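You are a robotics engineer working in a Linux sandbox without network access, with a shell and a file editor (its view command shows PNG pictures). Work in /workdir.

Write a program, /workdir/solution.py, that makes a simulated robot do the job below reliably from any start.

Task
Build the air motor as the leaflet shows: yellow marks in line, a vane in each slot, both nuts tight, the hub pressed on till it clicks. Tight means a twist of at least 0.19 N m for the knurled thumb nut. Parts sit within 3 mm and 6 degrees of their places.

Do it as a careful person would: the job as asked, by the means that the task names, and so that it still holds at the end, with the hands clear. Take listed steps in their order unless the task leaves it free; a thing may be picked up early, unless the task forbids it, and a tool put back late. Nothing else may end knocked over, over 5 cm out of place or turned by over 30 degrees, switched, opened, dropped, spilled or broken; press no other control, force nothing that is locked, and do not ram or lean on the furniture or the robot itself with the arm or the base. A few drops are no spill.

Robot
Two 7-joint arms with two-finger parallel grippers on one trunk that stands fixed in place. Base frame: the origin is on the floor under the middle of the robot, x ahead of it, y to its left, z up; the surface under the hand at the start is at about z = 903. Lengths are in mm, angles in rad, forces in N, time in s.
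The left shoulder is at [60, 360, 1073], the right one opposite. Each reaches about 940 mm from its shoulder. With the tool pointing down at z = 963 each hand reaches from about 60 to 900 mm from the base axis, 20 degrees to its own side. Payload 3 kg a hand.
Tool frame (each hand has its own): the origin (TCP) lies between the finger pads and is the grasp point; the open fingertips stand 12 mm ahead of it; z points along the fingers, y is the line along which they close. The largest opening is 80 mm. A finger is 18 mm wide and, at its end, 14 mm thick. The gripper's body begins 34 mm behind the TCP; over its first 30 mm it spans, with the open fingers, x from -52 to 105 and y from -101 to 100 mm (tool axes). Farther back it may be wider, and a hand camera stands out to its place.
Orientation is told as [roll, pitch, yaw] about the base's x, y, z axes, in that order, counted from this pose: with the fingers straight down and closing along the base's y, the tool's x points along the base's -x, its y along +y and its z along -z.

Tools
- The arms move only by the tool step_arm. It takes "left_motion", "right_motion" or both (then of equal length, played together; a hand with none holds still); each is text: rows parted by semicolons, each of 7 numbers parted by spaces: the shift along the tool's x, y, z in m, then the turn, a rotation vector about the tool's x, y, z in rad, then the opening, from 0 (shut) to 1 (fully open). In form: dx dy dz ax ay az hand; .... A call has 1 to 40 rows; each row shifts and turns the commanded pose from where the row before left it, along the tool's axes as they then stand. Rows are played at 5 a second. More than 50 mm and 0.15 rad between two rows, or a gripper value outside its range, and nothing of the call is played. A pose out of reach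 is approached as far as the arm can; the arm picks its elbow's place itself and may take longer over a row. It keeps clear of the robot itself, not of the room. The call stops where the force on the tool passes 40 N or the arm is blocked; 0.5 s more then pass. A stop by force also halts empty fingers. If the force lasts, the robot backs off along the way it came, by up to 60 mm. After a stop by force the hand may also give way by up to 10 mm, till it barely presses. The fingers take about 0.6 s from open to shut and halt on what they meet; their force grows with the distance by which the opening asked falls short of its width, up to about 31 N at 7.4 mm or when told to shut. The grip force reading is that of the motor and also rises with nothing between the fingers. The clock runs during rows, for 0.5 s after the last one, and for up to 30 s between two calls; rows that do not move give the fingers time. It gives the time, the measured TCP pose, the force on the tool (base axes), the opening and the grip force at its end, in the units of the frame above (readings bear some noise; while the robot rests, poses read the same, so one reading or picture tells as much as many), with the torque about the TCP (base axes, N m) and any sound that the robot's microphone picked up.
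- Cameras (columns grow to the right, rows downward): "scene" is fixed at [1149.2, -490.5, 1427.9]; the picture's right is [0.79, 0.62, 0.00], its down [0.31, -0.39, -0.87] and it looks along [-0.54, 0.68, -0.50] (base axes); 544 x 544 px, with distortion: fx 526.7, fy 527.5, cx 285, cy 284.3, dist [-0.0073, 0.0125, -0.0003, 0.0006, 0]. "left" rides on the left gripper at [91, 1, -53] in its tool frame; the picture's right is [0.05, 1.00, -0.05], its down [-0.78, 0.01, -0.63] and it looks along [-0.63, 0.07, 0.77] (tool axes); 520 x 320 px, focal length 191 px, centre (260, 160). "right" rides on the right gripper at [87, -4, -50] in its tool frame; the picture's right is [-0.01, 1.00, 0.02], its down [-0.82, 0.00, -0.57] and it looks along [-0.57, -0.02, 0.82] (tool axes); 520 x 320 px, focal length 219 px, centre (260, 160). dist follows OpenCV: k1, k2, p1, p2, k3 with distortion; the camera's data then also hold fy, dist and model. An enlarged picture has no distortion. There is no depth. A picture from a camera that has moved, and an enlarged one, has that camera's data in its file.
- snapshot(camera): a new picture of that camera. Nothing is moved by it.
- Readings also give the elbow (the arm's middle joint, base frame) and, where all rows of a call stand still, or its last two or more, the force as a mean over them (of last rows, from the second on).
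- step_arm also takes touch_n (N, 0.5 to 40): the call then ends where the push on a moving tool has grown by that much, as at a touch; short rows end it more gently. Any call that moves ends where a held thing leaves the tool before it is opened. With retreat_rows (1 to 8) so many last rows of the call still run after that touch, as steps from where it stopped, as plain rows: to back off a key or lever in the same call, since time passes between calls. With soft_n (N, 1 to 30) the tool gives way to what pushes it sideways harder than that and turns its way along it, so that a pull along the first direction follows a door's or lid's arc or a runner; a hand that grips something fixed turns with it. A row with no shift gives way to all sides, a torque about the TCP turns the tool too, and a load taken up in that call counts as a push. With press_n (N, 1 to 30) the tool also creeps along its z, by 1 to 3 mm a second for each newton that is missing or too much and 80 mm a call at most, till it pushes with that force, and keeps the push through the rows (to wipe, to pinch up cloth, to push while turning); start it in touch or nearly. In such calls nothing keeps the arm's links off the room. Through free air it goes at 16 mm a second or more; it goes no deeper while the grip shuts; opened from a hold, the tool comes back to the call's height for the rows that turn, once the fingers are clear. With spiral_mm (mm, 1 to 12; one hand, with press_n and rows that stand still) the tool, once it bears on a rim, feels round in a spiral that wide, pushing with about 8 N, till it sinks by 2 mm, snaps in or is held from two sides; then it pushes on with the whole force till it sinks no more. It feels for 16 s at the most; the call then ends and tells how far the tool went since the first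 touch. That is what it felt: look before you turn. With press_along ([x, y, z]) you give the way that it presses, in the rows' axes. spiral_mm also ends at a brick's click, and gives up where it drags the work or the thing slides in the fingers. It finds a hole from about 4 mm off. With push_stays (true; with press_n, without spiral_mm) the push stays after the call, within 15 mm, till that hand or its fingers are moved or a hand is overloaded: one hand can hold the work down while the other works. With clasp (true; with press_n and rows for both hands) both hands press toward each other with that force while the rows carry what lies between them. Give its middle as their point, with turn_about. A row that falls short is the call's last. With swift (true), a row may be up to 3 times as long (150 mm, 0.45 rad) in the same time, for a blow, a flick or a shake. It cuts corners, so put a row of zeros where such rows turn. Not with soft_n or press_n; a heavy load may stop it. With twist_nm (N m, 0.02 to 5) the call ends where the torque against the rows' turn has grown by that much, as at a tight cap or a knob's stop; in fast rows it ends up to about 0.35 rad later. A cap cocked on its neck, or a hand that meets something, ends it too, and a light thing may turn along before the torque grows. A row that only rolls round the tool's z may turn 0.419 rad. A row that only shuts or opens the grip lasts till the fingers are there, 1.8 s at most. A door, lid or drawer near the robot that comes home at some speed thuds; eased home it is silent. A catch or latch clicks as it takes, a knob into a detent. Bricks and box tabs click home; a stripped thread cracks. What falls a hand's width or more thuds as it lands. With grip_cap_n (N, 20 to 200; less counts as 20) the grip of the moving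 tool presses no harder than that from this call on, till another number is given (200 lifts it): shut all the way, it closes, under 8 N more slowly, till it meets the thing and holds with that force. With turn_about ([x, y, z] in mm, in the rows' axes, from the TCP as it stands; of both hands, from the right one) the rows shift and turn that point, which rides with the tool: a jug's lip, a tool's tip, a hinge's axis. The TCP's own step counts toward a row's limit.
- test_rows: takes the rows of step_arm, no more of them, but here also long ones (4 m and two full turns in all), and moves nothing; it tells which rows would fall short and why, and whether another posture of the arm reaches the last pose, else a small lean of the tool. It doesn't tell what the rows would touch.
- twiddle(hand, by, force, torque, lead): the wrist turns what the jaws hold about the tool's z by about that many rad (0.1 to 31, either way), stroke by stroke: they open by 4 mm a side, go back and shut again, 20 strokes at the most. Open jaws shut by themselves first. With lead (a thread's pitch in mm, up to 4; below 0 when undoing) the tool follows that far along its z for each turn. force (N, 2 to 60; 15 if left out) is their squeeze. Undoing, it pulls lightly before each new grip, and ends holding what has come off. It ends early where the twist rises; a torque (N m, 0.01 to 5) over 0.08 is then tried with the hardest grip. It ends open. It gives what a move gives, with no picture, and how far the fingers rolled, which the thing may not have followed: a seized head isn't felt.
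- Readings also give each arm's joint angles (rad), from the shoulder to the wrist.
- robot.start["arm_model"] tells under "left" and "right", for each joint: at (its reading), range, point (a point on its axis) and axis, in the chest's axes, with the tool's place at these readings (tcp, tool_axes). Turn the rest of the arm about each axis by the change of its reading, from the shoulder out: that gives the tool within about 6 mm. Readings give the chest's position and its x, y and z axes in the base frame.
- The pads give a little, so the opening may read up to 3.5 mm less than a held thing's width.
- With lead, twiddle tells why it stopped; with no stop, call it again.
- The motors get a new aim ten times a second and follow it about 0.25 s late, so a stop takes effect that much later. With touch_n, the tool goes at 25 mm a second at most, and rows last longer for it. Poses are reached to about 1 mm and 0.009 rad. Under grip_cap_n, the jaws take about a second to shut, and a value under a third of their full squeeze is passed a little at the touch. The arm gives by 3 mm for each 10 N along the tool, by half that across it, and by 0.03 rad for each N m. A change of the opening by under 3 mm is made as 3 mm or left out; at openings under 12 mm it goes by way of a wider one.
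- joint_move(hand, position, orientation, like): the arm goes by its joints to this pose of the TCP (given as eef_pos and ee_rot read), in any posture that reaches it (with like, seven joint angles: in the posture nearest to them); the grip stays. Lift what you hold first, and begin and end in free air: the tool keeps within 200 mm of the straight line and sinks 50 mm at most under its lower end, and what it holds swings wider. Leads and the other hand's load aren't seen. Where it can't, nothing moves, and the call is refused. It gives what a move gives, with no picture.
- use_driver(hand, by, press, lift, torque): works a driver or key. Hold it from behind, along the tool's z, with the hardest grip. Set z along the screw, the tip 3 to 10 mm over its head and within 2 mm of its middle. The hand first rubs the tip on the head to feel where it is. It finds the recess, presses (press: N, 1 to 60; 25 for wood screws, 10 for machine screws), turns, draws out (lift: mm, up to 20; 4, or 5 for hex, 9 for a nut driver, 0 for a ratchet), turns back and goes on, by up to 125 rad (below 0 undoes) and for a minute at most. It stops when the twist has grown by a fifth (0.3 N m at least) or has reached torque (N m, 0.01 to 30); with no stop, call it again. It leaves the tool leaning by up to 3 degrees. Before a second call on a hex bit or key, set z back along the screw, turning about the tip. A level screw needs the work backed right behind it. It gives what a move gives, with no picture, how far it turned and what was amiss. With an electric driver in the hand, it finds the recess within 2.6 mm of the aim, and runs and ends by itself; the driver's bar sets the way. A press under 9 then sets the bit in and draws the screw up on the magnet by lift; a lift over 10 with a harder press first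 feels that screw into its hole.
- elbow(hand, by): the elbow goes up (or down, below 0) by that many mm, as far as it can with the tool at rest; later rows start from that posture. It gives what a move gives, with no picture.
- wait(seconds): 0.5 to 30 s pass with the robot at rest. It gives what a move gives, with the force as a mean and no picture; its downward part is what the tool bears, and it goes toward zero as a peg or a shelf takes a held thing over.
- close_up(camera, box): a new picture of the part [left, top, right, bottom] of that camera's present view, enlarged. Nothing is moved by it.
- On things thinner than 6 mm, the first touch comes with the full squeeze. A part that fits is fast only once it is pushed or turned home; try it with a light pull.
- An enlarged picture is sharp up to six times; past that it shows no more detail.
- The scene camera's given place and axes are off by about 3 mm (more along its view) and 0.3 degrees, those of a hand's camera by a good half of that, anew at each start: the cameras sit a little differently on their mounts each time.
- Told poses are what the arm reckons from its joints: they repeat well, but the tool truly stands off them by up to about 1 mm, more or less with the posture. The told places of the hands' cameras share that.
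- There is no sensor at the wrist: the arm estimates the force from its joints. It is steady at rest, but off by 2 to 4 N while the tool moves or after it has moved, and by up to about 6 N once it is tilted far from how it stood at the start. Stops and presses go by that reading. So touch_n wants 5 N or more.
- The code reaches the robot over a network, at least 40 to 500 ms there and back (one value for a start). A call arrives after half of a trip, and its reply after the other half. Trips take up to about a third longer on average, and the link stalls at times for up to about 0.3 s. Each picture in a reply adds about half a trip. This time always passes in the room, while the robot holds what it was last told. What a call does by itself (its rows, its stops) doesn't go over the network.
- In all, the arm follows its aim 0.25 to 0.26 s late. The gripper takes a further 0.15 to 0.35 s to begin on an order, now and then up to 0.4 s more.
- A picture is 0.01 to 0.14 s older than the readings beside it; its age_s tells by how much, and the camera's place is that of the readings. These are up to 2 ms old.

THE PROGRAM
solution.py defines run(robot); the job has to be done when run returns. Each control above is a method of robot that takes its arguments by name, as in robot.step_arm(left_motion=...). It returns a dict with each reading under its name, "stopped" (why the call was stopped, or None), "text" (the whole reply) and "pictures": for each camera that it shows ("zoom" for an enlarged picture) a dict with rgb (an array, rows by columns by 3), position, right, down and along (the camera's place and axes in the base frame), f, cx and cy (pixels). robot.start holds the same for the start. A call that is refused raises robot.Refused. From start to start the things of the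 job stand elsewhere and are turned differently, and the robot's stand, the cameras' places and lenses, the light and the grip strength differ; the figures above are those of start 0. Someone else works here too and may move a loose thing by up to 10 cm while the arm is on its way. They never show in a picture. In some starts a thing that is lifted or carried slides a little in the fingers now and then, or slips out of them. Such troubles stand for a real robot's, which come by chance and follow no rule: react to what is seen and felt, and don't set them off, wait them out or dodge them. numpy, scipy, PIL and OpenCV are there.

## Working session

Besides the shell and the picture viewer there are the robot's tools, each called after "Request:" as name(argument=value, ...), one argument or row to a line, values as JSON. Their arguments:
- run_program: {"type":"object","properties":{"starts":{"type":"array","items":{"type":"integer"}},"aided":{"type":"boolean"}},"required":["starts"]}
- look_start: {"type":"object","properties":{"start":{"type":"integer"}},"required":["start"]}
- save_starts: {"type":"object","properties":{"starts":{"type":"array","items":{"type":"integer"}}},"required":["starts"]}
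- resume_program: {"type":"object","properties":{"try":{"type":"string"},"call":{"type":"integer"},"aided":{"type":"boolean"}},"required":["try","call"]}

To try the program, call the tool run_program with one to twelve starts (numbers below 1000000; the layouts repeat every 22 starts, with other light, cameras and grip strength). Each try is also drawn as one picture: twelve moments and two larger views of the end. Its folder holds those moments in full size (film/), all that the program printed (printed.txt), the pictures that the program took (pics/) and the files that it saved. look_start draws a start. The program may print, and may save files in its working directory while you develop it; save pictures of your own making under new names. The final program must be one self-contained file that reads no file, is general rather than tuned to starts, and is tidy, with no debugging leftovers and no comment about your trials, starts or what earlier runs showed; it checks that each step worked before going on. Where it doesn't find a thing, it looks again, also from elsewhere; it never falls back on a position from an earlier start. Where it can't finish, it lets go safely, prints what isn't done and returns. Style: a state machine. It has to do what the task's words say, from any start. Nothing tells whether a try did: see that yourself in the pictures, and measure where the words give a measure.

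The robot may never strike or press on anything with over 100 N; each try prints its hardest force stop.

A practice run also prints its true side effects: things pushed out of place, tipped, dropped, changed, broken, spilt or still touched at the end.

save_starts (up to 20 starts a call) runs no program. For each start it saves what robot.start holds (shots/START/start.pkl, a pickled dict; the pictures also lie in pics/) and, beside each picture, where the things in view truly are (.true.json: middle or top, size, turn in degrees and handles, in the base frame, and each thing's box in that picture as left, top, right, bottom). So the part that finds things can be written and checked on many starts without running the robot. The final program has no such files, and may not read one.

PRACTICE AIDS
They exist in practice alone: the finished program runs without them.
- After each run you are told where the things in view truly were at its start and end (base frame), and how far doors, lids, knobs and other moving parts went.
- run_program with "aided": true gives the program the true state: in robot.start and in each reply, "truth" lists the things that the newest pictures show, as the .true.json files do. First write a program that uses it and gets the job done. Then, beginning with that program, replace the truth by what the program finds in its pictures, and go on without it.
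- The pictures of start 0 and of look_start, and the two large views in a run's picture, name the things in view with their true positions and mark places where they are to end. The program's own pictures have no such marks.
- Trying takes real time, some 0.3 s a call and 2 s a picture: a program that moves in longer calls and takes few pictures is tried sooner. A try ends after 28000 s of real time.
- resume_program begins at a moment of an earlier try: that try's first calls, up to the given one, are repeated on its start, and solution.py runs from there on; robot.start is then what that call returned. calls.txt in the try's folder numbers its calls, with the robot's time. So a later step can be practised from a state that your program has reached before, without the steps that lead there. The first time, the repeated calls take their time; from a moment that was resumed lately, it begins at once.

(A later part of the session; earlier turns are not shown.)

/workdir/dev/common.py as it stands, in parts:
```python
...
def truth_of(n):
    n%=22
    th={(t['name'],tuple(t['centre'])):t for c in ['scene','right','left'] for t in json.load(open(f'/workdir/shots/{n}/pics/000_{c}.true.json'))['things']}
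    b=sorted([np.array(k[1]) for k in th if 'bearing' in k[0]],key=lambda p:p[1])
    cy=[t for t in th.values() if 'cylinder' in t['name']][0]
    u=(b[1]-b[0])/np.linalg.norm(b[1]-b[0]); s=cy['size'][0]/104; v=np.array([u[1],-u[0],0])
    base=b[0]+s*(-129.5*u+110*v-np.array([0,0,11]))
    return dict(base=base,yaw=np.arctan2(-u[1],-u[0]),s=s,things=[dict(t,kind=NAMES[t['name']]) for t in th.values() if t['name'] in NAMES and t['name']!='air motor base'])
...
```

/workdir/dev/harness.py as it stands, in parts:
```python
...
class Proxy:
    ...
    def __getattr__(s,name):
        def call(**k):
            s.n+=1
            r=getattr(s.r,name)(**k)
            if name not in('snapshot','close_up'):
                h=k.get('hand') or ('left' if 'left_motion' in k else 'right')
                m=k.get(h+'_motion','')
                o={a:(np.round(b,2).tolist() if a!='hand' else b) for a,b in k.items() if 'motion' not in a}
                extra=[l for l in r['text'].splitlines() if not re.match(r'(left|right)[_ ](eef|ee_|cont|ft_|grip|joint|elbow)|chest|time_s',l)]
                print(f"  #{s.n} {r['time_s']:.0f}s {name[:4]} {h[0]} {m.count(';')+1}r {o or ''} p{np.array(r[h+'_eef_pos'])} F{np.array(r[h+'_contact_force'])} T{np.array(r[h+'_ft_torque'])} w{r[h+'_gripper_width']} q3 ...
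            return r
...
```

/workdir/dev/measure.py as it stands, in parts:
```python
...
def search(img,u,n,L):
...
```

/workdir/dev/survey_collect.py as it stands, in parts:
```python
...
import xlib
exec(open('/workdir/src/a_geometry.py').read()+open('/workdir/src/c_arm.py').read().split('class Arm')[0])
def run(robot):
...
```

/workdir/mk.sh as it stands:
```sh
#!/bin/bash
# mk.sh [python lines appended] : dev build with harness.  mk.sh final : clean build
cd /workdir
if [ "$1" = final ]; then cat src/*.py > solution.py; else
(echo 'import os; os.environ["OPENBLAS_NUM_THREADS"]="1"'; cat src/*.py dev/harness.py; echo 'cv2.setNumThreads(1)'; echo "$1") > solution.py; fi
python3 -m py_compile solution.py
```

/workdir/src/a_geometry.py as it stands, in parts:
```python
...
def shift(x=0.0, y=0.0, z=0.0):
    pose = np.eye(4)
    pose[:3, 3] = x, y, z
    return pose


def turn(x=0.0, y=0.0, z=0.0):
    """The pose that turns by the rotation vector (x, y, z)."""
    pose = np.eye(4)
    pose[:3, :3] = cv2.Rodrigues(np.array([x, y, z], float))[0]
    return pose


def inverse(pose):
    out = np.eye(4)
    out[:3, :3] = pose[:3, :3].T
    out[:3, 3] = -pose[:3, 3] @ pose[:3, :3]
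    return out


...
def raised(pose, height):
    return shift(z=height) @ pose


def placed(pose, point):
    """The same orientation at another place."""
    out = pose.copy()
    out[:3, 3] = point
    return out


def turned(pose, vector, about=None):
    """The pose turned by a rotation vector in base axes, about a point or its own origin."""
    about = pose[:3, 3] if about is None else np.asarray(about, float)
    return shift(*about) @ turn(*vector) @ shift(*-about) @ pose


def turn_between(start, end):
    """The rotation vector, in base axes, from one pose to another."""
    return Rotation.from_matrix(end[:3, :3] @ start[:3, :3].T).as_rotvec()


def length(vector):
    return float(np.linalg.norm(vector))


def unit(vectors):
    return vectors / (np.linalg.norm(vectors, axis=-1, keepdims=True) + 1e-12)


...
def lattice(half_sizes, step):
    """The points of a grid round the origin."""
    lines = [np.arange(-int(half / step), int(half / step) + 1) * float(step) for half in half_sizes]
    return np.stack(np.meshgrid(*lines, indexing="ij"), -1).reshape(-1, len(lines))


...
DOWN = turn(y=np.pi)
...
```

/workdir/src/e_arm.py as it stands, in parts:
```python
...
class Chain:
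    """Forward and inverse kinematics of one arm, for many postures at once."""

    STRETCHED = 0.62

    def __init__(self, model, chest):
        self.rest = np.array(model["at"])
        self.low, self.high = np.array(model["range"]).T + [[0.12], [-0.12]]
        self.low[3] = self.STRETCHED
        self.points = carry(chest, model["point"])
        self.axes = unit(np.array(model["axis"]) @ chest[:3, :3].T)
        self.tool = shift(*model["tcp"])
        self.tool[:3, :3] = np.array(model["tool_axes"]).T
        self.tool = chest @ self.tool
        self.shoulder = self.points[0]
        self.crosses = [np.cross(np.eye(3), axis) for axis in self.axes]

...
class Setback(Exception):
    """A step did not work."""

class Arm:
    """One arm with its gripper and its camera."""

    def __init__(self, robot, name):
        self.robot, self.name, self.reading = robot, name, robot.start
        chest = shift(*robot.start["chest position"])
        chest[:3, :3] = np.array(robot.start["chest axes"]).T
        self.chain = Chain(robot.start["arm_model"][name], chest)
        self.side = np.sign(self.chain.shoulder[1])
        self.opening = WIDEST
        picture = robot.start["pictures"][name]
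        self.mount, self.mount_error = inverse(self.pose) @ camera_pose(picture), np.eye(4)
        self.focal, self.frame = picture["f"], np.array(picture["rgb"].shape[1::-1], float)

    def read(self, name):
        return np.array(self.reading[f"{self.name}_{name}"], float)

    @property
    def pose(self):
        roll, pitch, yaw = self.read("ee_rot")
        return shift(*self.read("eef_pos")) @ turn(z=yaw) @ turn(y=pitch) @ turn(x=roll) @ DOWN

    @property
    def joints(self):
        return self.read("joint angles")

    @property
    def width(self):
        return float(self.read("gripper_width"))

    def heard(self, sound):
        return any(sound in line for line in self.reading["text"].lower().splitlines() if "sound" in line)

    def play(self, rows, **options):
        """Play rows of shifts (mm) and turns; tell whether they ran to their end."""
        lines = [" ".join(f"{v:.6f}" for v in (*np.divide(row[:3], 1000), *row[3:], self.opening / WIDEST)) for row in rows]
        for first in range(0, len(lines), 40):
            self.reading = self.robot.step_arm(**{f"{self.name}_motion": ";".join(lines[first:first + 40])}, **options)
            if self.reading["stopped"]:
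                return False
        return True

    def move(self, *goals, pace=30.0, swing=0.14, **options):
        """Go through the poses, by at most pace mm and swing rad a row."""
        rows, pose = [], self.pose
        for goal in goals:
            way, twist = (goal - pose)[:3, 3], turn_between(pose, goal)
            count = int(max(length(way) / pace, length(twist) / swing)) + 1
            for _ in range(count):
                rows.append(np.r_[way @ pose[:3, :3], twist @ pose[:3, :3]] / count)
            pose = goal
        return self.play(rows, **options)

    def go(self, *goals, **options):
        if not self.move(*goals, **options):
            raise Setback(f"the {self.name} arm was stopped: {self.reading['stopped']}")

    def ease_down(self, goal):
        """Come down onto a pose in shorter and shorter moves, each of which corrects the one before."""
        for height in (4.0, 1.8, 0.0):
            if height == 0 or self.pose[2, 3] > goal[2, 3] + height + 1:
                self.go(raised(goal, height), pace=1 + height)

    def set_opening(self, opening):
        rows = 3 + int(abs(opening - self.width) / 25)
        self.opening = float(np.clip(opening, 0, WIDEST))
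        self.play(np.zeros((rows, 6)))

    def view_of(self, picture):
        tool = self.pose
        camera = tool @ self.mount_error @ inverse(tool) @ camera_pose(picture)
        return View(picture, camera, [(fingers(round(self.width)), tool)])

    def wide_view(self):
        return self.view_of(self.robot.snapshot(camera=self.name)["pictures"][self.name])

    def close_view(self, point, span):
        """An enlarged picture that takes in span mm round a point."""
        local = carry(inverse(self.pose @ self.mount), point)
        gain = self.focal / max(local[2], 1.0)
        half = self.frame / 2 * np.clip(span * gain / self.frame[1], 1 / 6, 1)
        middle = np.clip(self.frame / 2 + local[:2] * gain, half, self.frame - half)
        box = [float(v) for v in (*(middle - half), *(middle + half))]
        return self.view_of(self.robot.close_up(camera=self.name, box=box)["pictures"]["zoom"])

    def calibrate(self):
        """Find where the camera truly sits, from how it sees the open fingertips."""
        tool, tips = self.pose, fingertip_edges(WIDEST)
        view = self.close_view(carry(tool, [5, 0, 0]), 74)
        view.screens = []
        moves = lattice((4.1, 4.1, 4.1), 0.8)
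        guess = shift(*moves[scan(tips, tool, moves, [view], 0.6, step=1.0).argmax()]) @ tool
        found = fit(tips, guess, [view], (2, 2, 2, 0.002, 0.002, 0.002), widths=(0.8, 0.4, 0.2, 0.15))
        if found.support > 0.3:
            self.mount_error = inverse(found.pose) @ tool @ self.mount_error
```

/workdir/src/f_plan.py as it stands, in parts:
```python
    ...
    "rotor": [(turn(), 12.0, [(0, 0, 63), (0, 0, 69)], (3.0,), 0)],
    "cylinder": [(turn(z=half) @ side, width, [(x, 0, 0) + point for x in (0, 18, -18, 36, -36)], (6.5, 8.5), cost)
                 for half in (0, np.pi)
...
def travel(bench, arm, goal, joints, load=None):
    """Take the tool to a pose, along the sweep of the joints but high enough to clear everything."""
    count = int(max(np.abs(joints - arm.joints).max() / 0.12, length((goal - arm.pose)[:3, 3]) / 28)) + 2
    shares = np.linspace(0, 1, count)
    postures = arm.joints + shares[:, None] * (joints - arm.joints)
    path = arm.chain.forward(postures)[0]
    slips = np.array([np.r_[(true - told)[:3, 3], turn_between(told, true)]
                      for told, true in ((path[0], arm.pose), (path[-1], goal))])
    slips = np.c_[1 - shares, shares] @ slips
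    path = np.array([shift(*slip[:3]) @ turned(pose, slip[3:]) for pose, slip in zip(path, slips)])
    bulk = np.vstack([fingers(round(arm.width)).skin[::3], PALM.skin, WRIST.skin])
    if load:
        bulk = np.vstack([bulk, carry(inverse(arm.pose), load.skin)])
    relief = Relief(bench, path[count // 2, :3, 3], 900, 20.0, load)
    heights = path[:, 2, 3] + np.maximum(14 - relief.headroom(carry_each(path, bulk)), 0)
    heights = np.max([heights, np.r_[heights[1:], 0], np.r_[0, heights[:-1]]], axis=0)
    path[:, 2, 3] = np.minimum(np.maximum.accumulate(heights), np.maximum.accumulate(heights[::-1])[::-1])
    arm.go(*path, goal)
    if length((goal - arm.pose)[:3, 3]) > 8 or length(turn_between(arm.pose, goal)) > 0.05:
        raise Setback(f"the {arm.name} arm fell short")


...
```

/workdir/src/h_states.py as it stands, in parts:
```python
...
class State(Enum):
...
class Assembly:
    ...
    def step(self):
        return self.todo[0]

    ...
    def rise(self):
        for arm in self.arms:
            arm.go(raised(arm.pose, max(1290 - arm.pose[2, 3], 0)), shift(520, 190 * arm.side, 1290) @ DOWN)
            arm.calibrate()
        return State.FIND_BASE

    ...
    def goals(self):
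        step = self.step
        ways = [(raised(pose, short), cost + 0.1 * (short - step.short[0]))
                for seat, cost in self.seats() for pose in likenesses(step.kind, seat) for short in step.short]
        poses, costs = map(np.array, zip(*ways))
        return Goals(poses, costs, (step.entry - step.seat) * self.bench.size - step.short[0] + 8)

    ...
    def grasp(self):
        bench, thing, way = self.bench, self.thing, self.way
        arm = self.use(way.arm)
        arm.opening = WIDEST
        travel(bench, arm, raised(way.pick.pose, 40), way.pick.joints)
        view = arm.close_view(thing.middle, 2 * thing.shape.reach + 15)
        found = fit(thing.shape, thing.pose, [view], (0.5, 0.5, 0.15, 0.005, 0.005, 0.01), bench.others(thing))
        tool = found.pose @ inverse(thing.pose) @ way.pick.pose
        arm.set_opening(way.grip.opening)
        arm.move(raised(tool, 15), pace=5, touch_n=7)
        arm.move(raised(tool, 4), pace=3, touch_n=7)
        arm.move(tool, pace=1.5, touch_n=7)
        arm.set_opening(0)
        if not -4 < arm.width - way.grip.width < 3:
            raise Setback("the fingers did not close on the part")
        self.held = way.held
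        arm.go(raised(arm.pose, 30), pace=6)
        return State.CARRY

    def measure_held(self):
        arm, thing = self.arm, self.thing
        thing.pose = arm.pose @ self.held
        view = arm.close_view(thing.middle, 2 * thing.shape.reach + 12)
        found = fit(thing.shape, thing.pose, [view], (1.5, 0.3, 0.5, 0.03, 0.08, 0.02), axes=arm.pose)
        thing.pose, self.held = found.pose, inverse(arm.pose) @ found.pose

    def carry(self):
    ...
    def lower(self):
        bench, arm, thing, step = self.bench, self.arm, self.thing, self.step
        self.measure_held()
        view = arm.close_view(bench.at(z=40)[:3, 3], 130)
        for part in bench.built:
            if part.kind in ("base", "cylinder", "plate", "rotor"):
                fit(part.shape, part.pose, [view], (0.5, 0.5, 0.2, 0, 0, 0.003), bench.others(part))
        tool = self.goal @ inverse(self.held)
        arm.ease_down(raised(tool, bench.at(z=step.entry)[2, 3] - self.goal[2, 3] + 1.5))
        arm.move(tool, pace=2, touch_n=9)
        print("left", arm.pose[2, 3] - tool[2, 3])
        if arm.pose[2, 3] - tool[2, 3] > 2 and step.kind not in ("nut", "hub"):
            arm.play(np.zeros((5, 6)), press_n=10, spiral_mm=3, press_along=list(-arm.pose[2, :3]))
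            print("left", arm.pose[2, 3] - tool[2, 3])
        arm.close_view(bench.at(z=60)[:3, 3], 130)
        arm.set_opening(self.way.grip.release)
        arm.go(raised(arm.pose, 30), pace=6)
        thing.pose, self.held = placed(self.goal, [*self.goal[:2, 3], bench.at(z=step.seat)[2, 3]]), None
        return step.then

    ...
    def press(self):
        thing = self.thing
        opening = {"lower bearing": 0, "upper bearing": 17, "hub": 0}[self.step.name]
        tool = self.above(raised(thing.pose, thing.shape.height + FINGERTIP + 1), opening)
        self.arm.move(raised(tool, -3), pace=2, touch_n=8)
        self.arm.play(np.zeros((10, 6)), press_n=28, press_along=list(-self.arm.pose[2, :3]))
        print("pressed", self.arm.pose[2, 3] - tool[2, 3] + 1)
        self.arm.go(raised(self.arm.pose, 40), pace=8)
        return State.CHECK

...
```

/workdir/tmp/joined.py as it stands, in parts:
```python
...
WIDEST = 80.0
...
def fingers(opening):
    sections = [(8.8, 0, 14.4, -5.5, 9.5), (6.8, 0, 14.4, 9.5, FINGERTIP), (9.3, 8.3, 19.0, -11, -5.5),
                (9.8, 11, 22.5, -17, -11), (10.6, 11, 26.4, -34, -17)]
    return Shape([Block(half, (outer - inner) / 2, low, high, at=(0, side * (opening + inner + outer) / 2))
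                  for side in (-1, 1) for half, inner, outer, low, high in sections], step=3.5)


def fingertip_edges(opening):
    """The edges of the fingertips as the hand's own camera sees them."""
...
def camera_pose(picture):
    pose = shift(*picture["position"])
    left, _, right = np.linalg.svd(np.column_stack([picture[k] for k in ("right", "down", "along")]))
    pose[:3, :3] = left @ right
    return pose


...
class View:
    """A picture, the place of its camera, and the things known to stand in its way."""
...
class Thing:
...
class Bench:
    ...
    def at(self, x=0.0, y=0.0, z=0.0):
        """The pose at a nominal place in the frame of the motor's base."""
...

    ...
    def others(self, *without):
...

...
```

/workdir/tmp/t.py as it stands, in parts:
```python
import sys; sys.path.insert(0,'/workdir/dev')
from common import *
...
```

```bash
cd /workdir
python3 - <<'E'
p='src/e_arm.py'; s=open(p).read()
a=s.index('class Arm:'); b=s.index('    def calibrate(self):')
s=s[:a]+'''class Arm:
    """One arm with its gripper and its camera. The aim is the commanded pose, to which rows add."""

    def __init__(self, robot, name):
        self.robot, self.name = robot, name
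        self.note(robot.start)
        self.aim, self.opening = self.pose, WIDEST
        chest = shift(*robot.start["chest position"])
        chest[:3, :3] = np.array(robot.start["chest axes"]).T
        self.chain = Chain(robot.start["arm_model"][name], chest)
        self.side = np.sign(self.chain.shoulder[1])
        picture = robot.start["pictures"][name]
        self.mount, self.mount_error = inverse(self.pose) @ camera_pose(picture), np.eye(4)
        self.focal, self.frame = picture["f"], np.array(picture["rgb"].shape[1::-1], float)

    def note(self, reply):
        self.reply = reply
        roll, pitch, yaw = reply[f"{self.name}_ee_rot"]
        self.pose = shift(*reply[f"{self.name}_eef_pos"]) @ turn(z=yaw) @ turn(y=pitch) @ turn(x=roll) @ DOWN
        self.joints = np.array(reply[f"{self.name}_joint angles"])
        self.width = reply[f"{self.name}_gripper_width"]

    def heard(self, sound):
        return any(sound in line for line in self.reply["text"].lower().splitlines() if "sound" in line)

    def play(self, poses, **options):
        """Play one row for each pose; tell whether the rows ran to their end."""
        for first in range(0, len(poses), 40):
            aims, rows = [self.aim], []
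            for pose in poses[first:first + 40]:
                change = inverse(aims[-1]) @ pose
                way, twist = change[:3, 3].round(1), turn_between(np.eye(4), change).round(3)
                aims.append(aims[-1] @ shift(*way) @ turn(*twist))
                rows.append(" ".join(f"{value:.4f}" for value in (*way / 1000, *twist, self.opening / WIDEST)))
            self.note(self.robot.step_arm(**{f"{self.name}_motion": ";".join(rows)}, **options))
            self.aim, stop = aims[-1], self.reply["stopped"]
            if stop and "row's line" not in stop:
                self.aim = self.pose
            elif stop or "press_n" in options:
                nearest = min(aims, key=lambda aim: gap(aim, self.pose))
                self.aim = raised(nearest, self.pose[2, 3] - nearest[2, 3])
            if stop:
                return False
        return True

    def move(self, *goals, pace=30.0, swing=0.14, **options):
        """Go through the poses, by at most pace mm and swing rad a row."""
        poses = [self.aim]
        for goal in goals:
            start = poses[-1]
            way, twist = (goal - start)[:3, 3], turn_between(start, goal)
            count = int(max(length(way) / pace, length(twist) / swing)) + 1
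            poses += [shift(*way * share) @ turned(start, twist * share) for share in np.arange(1, count + 1) / count]
        return self.play(poses[1:], **options)

    def go(self, *goals, **options):
        """Move through free air and come to rest."""
        if not self.move(*goals, goals[-1], **options):
            raise Setback(f"the {self.name} arm was {self.reply['stopped']}")
        self.aim = turned(shift(*0.2 * (self.pose - self.aim)[:3, 3]) @ self.aim, 0.2 * turn_between(self.aim, self.pose))

    def feel_down(self, goal, force=8.0, pace=2.5):
        """Go straight down until the goal or a touch that repeats; tell how far above the goal that is."""
        height = np.inf
        while not self.move(goal, pace=pace, touch_n=force) and self.pose[2, 3] < height - 0.7:
            height, pace = self.pose[2, 3], min(pace, 1.5)
        return self.pose[2, 3] - goal[2, 3]

    def push_down(self, force, rows=6, **options):
        self.play([self.aim] * rows, press_n=force, press_along=[float(v) for v in -self.aim[2, :3]], **options)

    def set_opening(self, opening):
        self.opening = opening
        self.play([self.aim] * (3 + int(abs(opening - self.width) / 25)))

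    def view_of(self, picture):
        self.pose = camera_pose(picture) @ inverse(self.mount)
        return View(picture, self.pose @ self.mount_error @ self.mount, [(fingers(round(self.width)), self.pose)])

    def wide_view(self):
        return self.view_of(self.robot.snapshot(camera=self.name)["pictures"][self.name])

    def close_view(self, point, span):
        """An enlarged picture that takes in span mm round a point."""
        local = carry(inverse(self.pose @ self.mount), point)
        gain = self.focal / max(local[2], 1.0)
        half = self.frame / 2 * np.clip(span * gain / self.frame[1], 1 / 6, 1)
        middle = np.clip(self.frame / 2 + local[:2] * gain, half, self.frame - half)
        box = [float(v) for v in (*(middle - half), *(middle + half))]
        return self.view_of(self.robot.close_up(camera=self.name, box=box)["pictures"]["zoom"])

'''+s[b:]
s=s.replace('''        tool, tips = self.pose, fingertip_edges(WIDEST)
        view = self.close_view(carry(tool, [5, 0, 0]), 74)
        view.screens = []
''','''        view = self.close_view(carry(self.pose, [5, 0, 0]), 74)
        view.screens = []
        tool, tips = self.pose, fingertip_edges(WIDEST)
''')
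s=s.replace('''np.array(model["range"]).T + [[0.12], [-0.12]]''','''np.array(model["range"]).T + [self.MARGINS, -self.MARGINS]''')
s=s.replace('''    STRETCHED = 0.62
''','''    MARGINS = np.array([0.12, 0.12, 0.12, 0.12, 0.2, 0.15, 0.35])
    STRETCHED = 0.62
''')
open(p,'w').write(s)
p='src/a_geometry.py'; s=open(p).read()
s=s.replace('''def unit(vectors):''','''def gap(one, other):
    """How far apart two poses are, in mm at a hand's breadth from their origins."""
    return length((one - other)[:3, 3]) + 100 * length(turn_between(one, other))


def unit(vectors):''')
open(p,'w').write(s)
p='src/f_plan.py'; s=open(p).read()
s=s.replace('((path[0], arm.pose), (path[-1], goal))','((path[0], arm.aim), (path[-1], goal))')
s=s.replace('''    if length((goal - arm.pose)[:3, 3]) > 8 or length(turn_between(arm.pose, goal)) > 0.05:''','''    if gap(goal, arm.pose) > 8:''')
s=s.replace('for x in (0, 18, -18, 36, -36)], (6.5, 8.5)','for x in (0,)], (6.5, 8.5)').replace('for x in (0, 18, -18, 36, -36)]','for x in (0, 15, -15)]')
open(p,'w').write(s)
p='src/h_states.py'; s=open(p).read()
s=s.replace('''        arm.move(raised(tool, 15), pace=5, touch_n=7)
        arm.move(raised(tool, 4), pace=3, touch_n=7)
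        arm.move(tool, pace=1.5, touch_n=7)
''','''        arm.go(raised(tool, 30), pace=5)
        arm.feel_down(tool)
''')
s=s.replace('arm.go(raised(arm.pose,','arm.go(raised(arm.aim,').replace('self.arm.go(raised(self.arm.pose,','self.arm.go(raised(self.arm.aim,')
s=s.replace('0.03, 0.08, 0.02), axes=arm.pose)','0.03, 0.08, 0.02), self.bench.others(thing), axes=arm.pose)')
s=s.replace('''        arm.ease_down(raised(tool, bench.at(z=step.entry)[2, 3] - self.goal[2, 3] + 1.5))
        arm.move(tool, pace=2, touch_n=9)
        print("left", arm.pose[2, 3] - tool[2, 3])
        if arm.pose[2, 3] - tool[2, 3] > 2 and step.kind not in ("nut", "hub"):
            arm.play(np.zeros((5, 6)), press_n=10, spiral_mm=3, press_along=list(-arm.pose[2, :3]))
''','''        arm.go(raised(tool, arm.aim[2, 3] - tool[2, 3] - 3), pace=3)
        print("left", arm.feel_down(tool, pace=2), (arm.pose - tool)[:3, 3])
        if arm.pose[2, 3] - tool[2, 3] > 2 and step.kind not in ("nut", "hub"):
            arm.push_down(10, spiral_mm=3)
''')
s=s.replace('{"lower bearing": 0, "upper bearing": 17, "hub": 0}','{"lower bearing": 16, "upper bearing": 17, "hub": 0}')
s=s.replace('''        self.arm.move(raised(tool, -3), pace=2, touch_n=8)
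        self.arm.play(np.zeros((10, 6)), press_n=28, press_along=list(-self.arm.pose[2, :3]))
''','''        self.arm.feel_down(raised(tool, -8), 12, 1.5)
''')
open(p,'w').write(s)
p='dev/harness.py'; s=open(p).read()
s=s.replace(""" q3={r[h+'_joint angles'][2]}\"""",""" q{np.array(r[h+'_joint angles'])[[2,3,6]]}\"""")
s=s.replace("(eef|ee_|cont|ft_|grip|joint|elbow)|chest|time_s","(eef|ee_|cont|ft_|grip|joint|elbow|mean)|chest|time_s|stops so")
s=s.replace("RESUME=STOP=None","""RESUME=STOP=None
def truth_survey(self):
    sys.path.insert(0,'/workdir/dev'); from common import truth_of
    b=self.bench
    for t in truth_of(int(re.search(r'start(\\d+)',os.getcwd()).group(1)))['things']:
        S=b.shapes[t['kind']]; A=turn(z=np.radians(t['yaw']))@turn(y=np.radians(t['tilt']*(t['tilt']>20)))
        b.loose.append(Thing(t['kind'],S,placed(A,np.array(t['centre'])-A[:3,:3]@S.middle)))
    b.clutter=np.vstack([carry(b.at(-550,y,(y+100)*1.4),lattice((200,0,0),8)) for y in range(-100,101,8)])
    return State.INSPECT""")
open(p,'w').write(s)
E
./mk.sh "Assembly.survey=truth_survey"
```

```text
(no output)
```

Request:
run_program(
  starts=[1,10,6],
  aided=true,
)

```text
start 1: the program ran to its end; ended at 141 s after 71 calls; force stops 0; side effects: none; picture: runs/014_start1/film.png
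truly, at the start (base frame, mm): ball bearing middle [630.0, -93.0, 915.0], turned -101.0 degrees; ball bearing middle [643.0, -27.0, 915.0], turned -101.0 degrees; slotted rotor middle [804.0, -77.0, 942.0], turned 20.0 degrees; red motor cylinder middle [793.0, -8.0, 924.0], turned 24.0 degrees; rotor vane middle [594.0, -153.0, 923.0], turned 79.0 degrees; rotor vane middle [595.0, -181.0, 923.0], turned 72.0 degrees; rotor vane middle [602.0, -236.0, 923.0], turned 79.0 degrees; rotor vane middle [571.0, -293.0, 923.0], turned 92.0 degrees; motor end plate middle [697.0, -422.0, 918.0], turned -101.0 degrees; knurled thumb nut middle [588.0, -444.0, 912.0], turned -173.0 degrees; knurled thumb nut middle [544.0, -408.0, 912.0], turned -28.0 degrees; orange drive hub middle [743.0, -119.0, 915.0], turned -143.0 degrees; motor leaflet middle [777.0, 297.0, 1026.0], turned -101.0 degrees; vice jaw middle [465.0, -635.0, 962.0], slid to 0.0 (shut 0.0, open 80.0); vice screw bar middle [391.0, -621.0, 939.0], turned to 0.0 degrees (shut 0.0, open 200.0); pipe plug middle [882.0, 51.0, 899.0], turned -43.0 degrees
truly, at the end (base frame, mm): ball bearing middle [709.0, -235.0, 931.0], turned -111.0 degrees; ball bearing middle [643.0, -28.0, 915.0], turned -101.0 degrees; slotted rotor middle [709.0, -235.0, 966.0], turned 8.0 degrees; red motor cylinder middle [793.0, -8.0, 924.0], turned 24.0 degrees; rotor vane middle [594.0, -153.0, 923.0], turned 79.0 degrees; rotor vane middle [595.0, -181.0, 923.0], turned 72.0 degrees; rotor vane middle [602.0, -236.0, 923.0], turned 79.0 degrees; rotor vane middle [571.0, -293.0, 923.0], turned 92.0 degrees; motor end plate middle [697.0, -422.0, 918.0], turned -101.0 degrees; knurled thumb nut middle [588.0, -444.0,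 912.0], turned -173.0 degrees; knurled thumb nut middle [544.0, -408.0, 912.0], turned -28.0 degrees; orange drive hub middle [744.0, -121.0, 915.0], turned -55.0 degrees; pipe plug middle [882.0, 51.0, 899.0], turned -43.0 degrees; air motor base middle [709.0, -235.0, 952.0], turned -101.0 degrees; pipe plug middle [959.0, -67.0, 899.0], turned 7.0 degrees; motor kit board middle [681.0, -229.0, 904.0], turned -101.0 degrees
truly, parts that move: vice jaw slides from 0 (shut) to 80 (open) mm: 0 at the start, 0 to 0 on the way, 0 at the end; vice screw bar turns from 0 (shut) to 200 (open) degrees: 0 at the start, 0 to 0 on the way, 0 at the end
todo 10 calls 71 cpu 16 MB 210

start 10: the program ran to its end; ended at 122 s after 64 calls; force stops 0; side effects: none; picture: runs/014_start10/film.png
truly, at the start (base frame, mm): ball bearing middle [608.0, 8.0, 914.0], turned -89.0 degrees; ball bearing middle [606.0, 76.0, 914.0], turned -168.0 degrees; slotted rotor middle [611.0, 143.0, 941.0], turned 73.0 degrees; red motor cylinder middle [733.0, 110.0, 922.0], turned -86.0 degrees; rotor vane middle [585.0, -55.0, 922.0], turned 83.0 degrees; rotor vane middle [600.0, -76.0, 922.0], turned -92.0 degrees; rotor vane middle [585.0, -145.0, 922.0], turned 81.0 degrees; rotor vane middle [599.0, -195.0, 922.0], turned 88.0 degrees; motor end plate middle [745.0, -301.0, 917.0], turned -61.0 degrees; knurled thumb nut middle [651.0, -258.0, 911.0], turned -156.0 degrees; knurled thumb nut middle [719.0, -364.0, 911.0], turned -13.0 degrees; orange drive hub middle [843.0, -265.0, 902.0], turned -118.0 degrees; motor leaflet middle [643.0, 421.0, 1024.0], turned -90.0 degrees; pipe plug middle [841.0, 110.0, 897.0], turned -21.0 degrees; pipe plug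 middle [851.0, 159.0, 897.0], turned -64.0 degrees; vice jaw middle [564.0, -558.0, 960.0], slid to 0.0 (shut 0.0, open 80.0)
truly, at the end (base frame, mm): ball bearing middle [717.0, -114.0, 931.0], turned -97.0 degrees; ball bearing middle [606.0, 76.0, 914.0], turned -168.0 degrees; slotted rotor middle [716.0, -114.0, 965.0], turned 58.0 degrees; red motor cylinder middle [733.0, 110.0, 922.0], turned -86.0 degrees; rotor vane middle [585.0, -55.0, 922.0], turned 83.0 degrees; rotor vane middle [600.0, -76.0, 922.0], turned -92.0 degrees; rotor vane middle [585.0, -145.0, 922.0], turned 81.0 degrees; rotor vane middle [599.0, -195.0, 922.0], turned 88.0 degrees; motor end plate middle [745.0, -301.0, 917.0], turned -61.0 degrees; knurled thumb nut middle [651.0, -258.0, 911.0], turned -156.0 degrees; knurled thumb nut middle [719.0, -364.0, 911.0], turned -13.0 degrees; orange drive hub middle [843.0, -265.0, 902.0], turned -118.0 degrees; air motor base middle [717.0, -114.0, 951.0], turned -89.0 degrees; motor kit board middle [688.0, -115.0, 903.0], turned -89.0 degrees; short air tube middle [912.0, -95.0, 897.0], turned 85.0 degrees; long air tube middle [953.0, -130.0, 897.0], turned 90.0 degrees
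truly, parts that move: vice jaw slides from 0 (shut) to 80 (open) mm: 0 at the start, 0 to 0 on the way, 0 at the end; vice screw bar turns from 0 (shut) to 200 (open) degrees: 0 at the start, 0 to 0 on the way, 0 at the end
todo 11 calls 64 cpu 10 MB 202

start 6: the program ran to its end; ended at 394 s after 174 calls; force stops 0; side effects: none; picture: runs/014_start6/film.png
truly, at the start (base frame, mm): ball bearing middle [652.0, -82.0, 916.0], turned -101.0 degrees; ball bearing middle [665.0, -16.0, 916.0], turned -101.0 degrees; slotted rotor middle [787.0, -75.0, 944.0], turned 147.0 degrees; red motor cylinder middle [744.0, 10.0, 925.0], turned 155.0 degrees; rotor vane middle [628.0, -124.0, 924.0], turned 94.0 degrees; rotor vane middle [615.0, -182.0, 924.0], turned 66.0 degrees; rotor vane middle [627.0, -249.0, 924.0], turned 77.0 degrees; rotor vane middle [601.0, -275.0, 924.0], turned 86.0 degrees; motor end plate middle [720.0, -414.0, 919.0], turned -101.0 degrees; knurled thumb nut middle [800.0, -442.0, 905.0], turned 71.0 degrees; knurled thumb nut middle [819.0, -174.0, 913.0], turned 99.0 degrees; orange drive hub middle [618.0, -307.0, 916.0], turned 0.0 degrees; vice jaw middle [488.0, -626.0, 963.0], slid to 0.0 (shut 0.0, open 80.0); vice screw bar middle [414.0, -612.0, 940.0], turned to 0.0 degrees (shut 0.0, open 200.0); motor leaflet middle [786.0, 303.0, 1027.0], turned -106.0 degrees; motor kit board middle [704.0, -220.0, 905.0], turned -101.0 degrees
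truly, at the end (base frame, mm): ball bearing middle [732.0, -225.0, 932.0], turned -111.0 degrees; ball bearing middle [665.0, -16.0, 916.0], turned -101.0 degrees; slotted rotor middle [732.0, -225.0, 967.0], turned 133.0 degrees; red motor cylinder middle [732.0, -226.0, 956.0], turned -101.0 degrees; rotor vane middle [737.0, -245.0, 977.0], turned -28.0 degrees; rotor vane middle [757.0, -228.0, 977.0], turned 56.0 degrees; rotor vane middle [727.0, -236.0, 993.0], turned 63.0 degrees; rotor vane middle [601.0, -275.0, 924.0], turned 86.0 degrees; motor end plate middle [720.0, -414.0, 919.0], turned -101.0 degrees; knurled thumb nut middle [800.0, -442.0, 905.0], turned 71.0 degrees; knurled thumb nut middle [819.0, -174.0, 913.0], turned 99.0 degrees; orange drive hub middle [618.0, -309.0, 916.0], turned -90.0 degrees; motor kit board middle [704.0, -220.0, 905.0], turned -101.0 degrees; air motor base middle [732.0, -225.0, 953.0], turned -101.0 degrees; short air tube middle [927.0, -249.0, 900.0], turned 73.0 degrees; marker pen middle [913.0, -454.0, 902.0], turned 24.0 degrees
truly, parts that move: vice jaw slides from 0 (shut) to 80 (open) mm: 0 at the start, 0 to 0 on the way, 0 at the end; vice screw bar turns from 0 (shut) to 200 (open) degrees: 0 at the start, 0 to 0 on the way, 0 at the end
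todo 6 calls 174 cpu 28 MB 208
```

```bash
cd /workdir; for d in runs/014*; do echo $d; grep -v "^  #\|^  fit\|^==\|  plan" $d/log.txt | cut -c1-200; done
```

```text
runs/014_start1
left 1.2449335248340958 [-0.09  0.02  1.24]
pressed 3.7823012860322933
CHECK lower bearing 0.0 [-1. -1. -2.] 0.0
left 3.070673418094543 [ 0.38 -0.15  3.07]
left -0.5293265819054795
CHECK rotor 0.6426054632681109 [ 0.01 -0.55 -0.45] 0.08625977108523067
cylinder: the right arm fell short
runs/014_start10
left 1.2530801475296585 [0.04 0.07 1.25]
pressed 6.375553391016183
CHECK lower bearing 0.0 [-1. -1. -2.] 0.0
left 5.198719138180081 [0.24 0.01 5.2 ]
left 0.19871913818008125
rotor: the right arm fell short
runs/014_start6
left 1.2367718955084683 [0.02 0.66 1.24]
pressed 5.162574593948307
CHECK lower bearing 0.0 [-1. -1. -2.] 0.0
left 3.5726140193427227 [ 0.47 -0.    3.57]
left -0.5273859806573
CHECK rotor 0.7055876808096163 [-0.83  0.33  1.02] 0.2632067301487975
left 64.58762518255787 [ 0.    0.02 64.59]
left 50.28762518255792
CHECK cylinder 0.8958673561710612 [-0.44  0.84  0.86] 0.33397686895212164
left 29.495187406097898 [ 0.2   0.19 29.5 ]
left 28.795187406097966
CHECK vane 1 0.0 [-1. -1. -2.] 0.0
left 28.150460542017527 [ 0.14  0.79 28.15]
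left 27.650460542017527
CHECK vane 2 0.0 [-1. -1. -2.] 0.0
left 28.234535321906492 [-0.06 -0.81 28.23]
left 27.63453532190647
CHECK vane 3 0.0 [-1. -1. -2.] 0.0
vane 4: no plan
```

```bash
cd /workdir && tail -3 runs/014_start1/log.txt | cut -c1-300; tail -4 runs/014_start10/log.txt| cut -c1-300; grep "  fit" runs/014_start6/log.txt | cut -c1-150 | head -42; sed -n '/== lower (cyl/,/== check/p' runs/014_start6/log.txt | grep "#" | cut -c1-330;  sed -n '/== press/,/== check/p' runs/014_start10/log.txt | grep "#" | cut -c1-330
```

```text
== grasp (cylinder) call 70 cpu 16
  #71 141s step r 18r  p[ 766.4  -43.7 1087.2] F[1.  1.1 0. ] T[-0.11 -0.17  0.1 ] w79.5 q[ 0.42  0.46 -1.93] right hand out of reach, approached as far as the arm can: row 4 (row 4: the arm is stretched; short by 17.0 mm and 0.052 rad)
cylinder: the right arm fell short
  #63 119s step r 7r  p[ 715.2 -109.5 1016. ] F[ 0.8  1.2 -1.4] T[-0.1   0.06 -0.07] w19.4 q[0.05 1.51 0.75] 
== check (rotor) call 63 cpu 10
  #64 122s step r 8r  p[ 732.2 -185.8 1089.5] F[ 1.2  1.5 -0.4] T[-0.22  0.12 -0.03] w80.2 q[-0.    1.4   0.81] 
rotor: the right arm fell short
  fit001 calibrate [] sup 0.74 d[ 0.34 -0.35 -0.19] r[ 0.02 -0.01 -0.02] at[ 520.35  190.96 1289.32] tilt 180.0
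  fit002 calibrate [] sup 0.77 d[-0.39 -0.22  0.15] r[ 0.04 -0.   -0.04] at[ 519.88 -191.13 1288.51] tilt 179.8
  fit003 find_base ['base'] sup 0.71 d[-0.23  0.21 -1.03] r[ 0.   -0.   -0.32] at[ 733.34 -225.27  951.83] tilt 0.0 size 1.0125
  fit004 refine ['bearing'] sup 0.95 d[0.49 0.08 0.11] r[ 0.12 -0.02  1.12] at[652.49 -81.92 916.11] tilt 0.1
  fit005 grasp ['bearing'] sup 0.98 d[ 0.06 -0.16 -0.14] r[-0.28  0.14  0.01] at[652.55 -82.09 915.96] tilt 0.2
  fit006 measure_held ['bearing'] sup 0.97 d[-0.47 -0.02  0.02] r[-0.17 -0.46 -0.06] at[652.99 -81.83 945.88] tilt 0.1
  fit007 measure_held ['bearing'] sup 0.89 d[-0.36  0.16 -0.25] r[ 0.08 -0.06 -0.08] at[ 733.33 -225.67  953.32] tilt 0.2
  fit008 lower ['base'] sup 0.78 d[-0.26  0.57  0.51] r[ 0.   -0.    0.03] at[ 733.09 -224.7   952.93] tilt 0.0
  fit009 check ['bearing'] sup 0.00 d[0. 0. 0.] r[0. 0. 0.] at[ 732.34 -226.27  929.5 ] tilt 0.0
  fit010 refine ['rotor'] sup 0.75 d[-0.32 -0.47  0.83] r[ 0.2  -0.24 -0.41] at[787.88 -74.27 942.43] tilt 0.3
  fit011 refine ['rotor'] sup 0.75 d[-0.01 -0.    0.01] r[ 0.   -0.01  0.01] at[787.87 -74.27 942.44] tilt 0.3
  fit012 grasp ['rotor'] sup 0.82 d[ 0.14  0.35 -0.03] r[-0.23  0.05 -0.25] at[788.01 -73.92 942.41] tilt 0.2
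  fit013 measure_held ['rotor'] sup 0.82 d[-0.43 -0.23 -0.1 ] r[ 0.07  0.71 -0.6 ] at[788.81 -73.86 971.79] tilt 0.4
  fit014 measure_held ['rotor'] sup 0.79 d[-0.12  0.22  0.03] r[ 0.08  0.54 -0.01] at[ 733.7  -225.13  987.78] tilt 0.4
  fit015 lower ['base'] sup 0.81 d[-0.06  0.4  -0.01] r[-0.    0.    0.14] at[ 733.29 -224.87  952.41] tilt 0.0
  fit016 check ['rotor'] sup 0.71 d[-0.01  0.34  0.02] r[-0.02 -0.26  2.38] at[ 732.33 -224.93  967.22] tilt 0.3
  fit017 refine ['cylinder'] sup 0.91 d[ 0.43 -0.44 -0.02] r[ 0.01 -0.24 -0.61] at[744.43  10.76 923.78] tilt 0.2
  fit018 grasp ['cylinder'] sup 0.86 d[ 0.08 -0.5   0.34] r[0.11 0.08 0.14] at[744.51  10.25 924.12] tilt 0.2
  fit019 measure_held ['cylinder'] sup 0.31 d[-0.66 -0.92 -0.16] r[-1.67 -0.04 -0.21] at[746.46  12.79 953.62] tilt 13.9
  fit020 measure_held ['cylinder'] sup 0.33 d[-0.58 -0.29 -0.21] r[ 1.67 -0.05  0.24] at[ 734.04 -224.26 1032.45] tilt 1.6
  fit021 lower ['base'] sup 0.63 d[-0.62  0.82 -0.02] r[ 0.    0.   -0.06] at[ 732.73 -224.45  952.4 ] tilt 0.0
  fit022 lower ['rotor'] sup 0.00 d[0. 0. 0.] r[0. 0. 0.] at[ 732.33 -224.93  967.22] tilt 0.3
  fit023 check ['cylinder'] sup 0.90 d[-0.48 -0.06 -0.14] r[-0.32 -0.1   0.18] at[ 732.87 -224.33  955.56] tilt 0.3
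  fit024 refine ['rotor'] sup 0.60 d[ 0.98  0.4  -0.48] r[ 0.3  -0.65 -0.08] at[ 733.31 -224.53  966.74] tilt 1.0
  fit025 refine ['rotor'] sup 0.61 d[0.04 0.03 0.01] r[ 0.03 -0.08 -0.05] at[ 733.36 -224.49  966.75] tilt 1.0
  fit026 refine ['vane'] sup 0.87 d[ 0.33  0.02 -0.54] r[ 0.22 -0.29 -1.25] at[ 628.33 -123.98  924.66] tilt 0.4
  fit027 grasp ['vane'] sup 0.94 d[-0.2   0.03  0.  ] r[-0.03 -0.01  0.03] at[ 628.13 -123.95  924.66] tilt 0.4
  fit028 measure_held ['vane'] sup 0.94 d[ 0.59 -0.28  0.01] r[ 0.05 -0.25  0.38] at[ 628.6  -124.17  954.64] tilt 0.6
  fit029 measure_held ['vane'] sup 0.96 d[ 0.42 -0.25  0.13] r[ 0.3   1.96 -0.07] at[ 743.94 -232.44 1006.47] tilt 1.7
  fit030 lower ['base'] sup 0.74 d[-0.18 -0.25 -0.16] r[-0.  0.  0.] at[ 733.16 -225.52  952.26] tilt 0.0
  fit031 lower ['rotor'] sup 0.66 d[-0.06 -0.64 -0.  ] r[0. 0. 0.] at[ 733.3  -225.14  966.75] tilt 1.0
  fit032 lower ['cylinder'] sup 0.93 d[-0.19  0.25 -0.03] r[-0.    0.    0.11] at[ 733.15 -225.02  954.67] tilt 0.0
  fit033 check ['vane'] sup 0.00 d[0. 0. 0.] r[0. 0. 0.] at[ 743.63 -233.88  952.17] tilt 0.0
  fit034 refine ['rotor'] sup 0.83 d[ 0.04 -0.99 -0.09] r[-0.65  0.49 -0.15] at[ 733.4  -225.48  966.67] tilt 0.6
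  fit035 refine ['rotor'] sup 0.84 d[-0. -0.  0.] r[-0.    0.01 -0.03] at[ 733.4  -225.48  966.67] tilt 0.6
  fit036 refine ['vane'] sup 0.86 d[-0.42  0.44  0.37] r[-0.12 -0.14 -1.16] at[ 615.78 -181.56  924.37] tilt 0.2
  fit037 grasp ['vane'] sup 0.92 d[0.27 0.44 0.03] r[-0.05 -0.11  0.83] at[ 616.05 -181.12  924.4 ] tilt 0.3
  fit038 measure_held ['vane'] sup 0.91 d[ 0.6  -0.05 -0.06] r[ 0.5  -0.36  0.31] at[ 615.95 -180.81  953.64] tilt 0.8
  fit039 measure_held ['vane'] sup 0.94 d[ 0.06 -0.09 -0.12] r[-0.06  0.63  0.02] at[ 738.12 -212.27 1006.24] tilt 0.7
  fit040 lower ['base'] sup 0.63 d[-0.54  0.84  0.09] r[-0.   -0.    0.15] at[ 732.8  -224.43  952.51] tilt 0.0
  fit041 lower ['rotor'] sup 0.61 d[-0.47  0.45  0.04] r[-0.  0. -0.] at[ 732.93 -225.03  966.71] tilt 0.6
  fit042 lower ['cylinder'] sup 0.87 d[-0.15  0.69  0.31] r[ 0.   -0.   -0.02] at[ 733.19 -224.58  955.01] tilt 0.0
  #82 176s step r 3r  p[ 732.8 -225.6 1053.6] F[ 0.4  0.7 -3.4] T[0.   0.03 0.15] w55.2 q[ 0.29  1.5  -1.1 ] 
  #83 179s step r 38r {'touch_n': 8.0} p[ 732.2 -226.1 1043.2] F[-0.2  0.6 -2.4] T[0.08 0.   0.2 ] w55.2 q[ 0.29  1.52 -1.1 ] stopped in row 9 (right hand): touch
  #84 181s step r 40r {'touch_n': 8.0} p[ 732.2 -226.1 1043.2] F[ 0.1  0.9 -2. ] T[0.07 0.   0.19] w55.2 q[ 0.29  1.52 -1.1 ] stopped in row 5 (right hand): touch
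  #85 187s step r 6r {'press_n': 10, 'press_along': [-0.0, -0.0, 1.0], 'spiral_mm': 3} p[ 730.2 -224.  1028.9] F[ 2.2  0.2 -1.7] T[0.12 0.05 0.26] w54.3 q[ 0.29  1.52 -1.09] the right tool went since the first touch: [-1.9, 1.9, -14.3] / stopped in row 6 (right hand): it sank and bears again, or is held from two sides; the comma
  #87 190s step r 3r  p[ 730.3 -224.  1029.2] F[-0.6  0.2  1.2] T[ 0.11 -0.11  0.16] w61.3 q[ 0.29  1.52 -1.09] 
  #88 192s step r 7r  p[ 730.5 -224.3 1059.2] F[-0.2 -0.4  0.9] T[ 0.07 -0.08 -0.03] w61.3 q[ 0.29  1.48 -1.1 ] 
  #34 54s step r 8r  p[ 718.2 -114.5  972.4] F[-0.5  1.9 -0.1] T[-0.31 -0.07 -0.12] w16.0 q[ 0.26  1.51 -0.45] 
  #35 59s step r 23r {'touch_n': 12} p[ 718.2 -114.6  952.7] F[ 1.   1.9 -0.2] T[-0.23  0.06 -0.01] w16.0 q[ 0.26  1.53 -0.45] stopped in row 20 (right hand): touch
  #36 61s step r 9r {'touch_n': 12} p[ 718.2 -114.6  952.6] F[1.1 1.6 0. ] T[-0.22  0.08  0.04] w16.0 q[ 0.26  1.53 -0.45] stopped in row 6 (right hand): touch
  #37 63s step r 7r  p[ 718.1 -115.   992. ] F[-0.4  1.9 -2.4] T[-0.23 -0.05 -0.01] w16.0 q[ 0.27  1.49 -0.45] 
```

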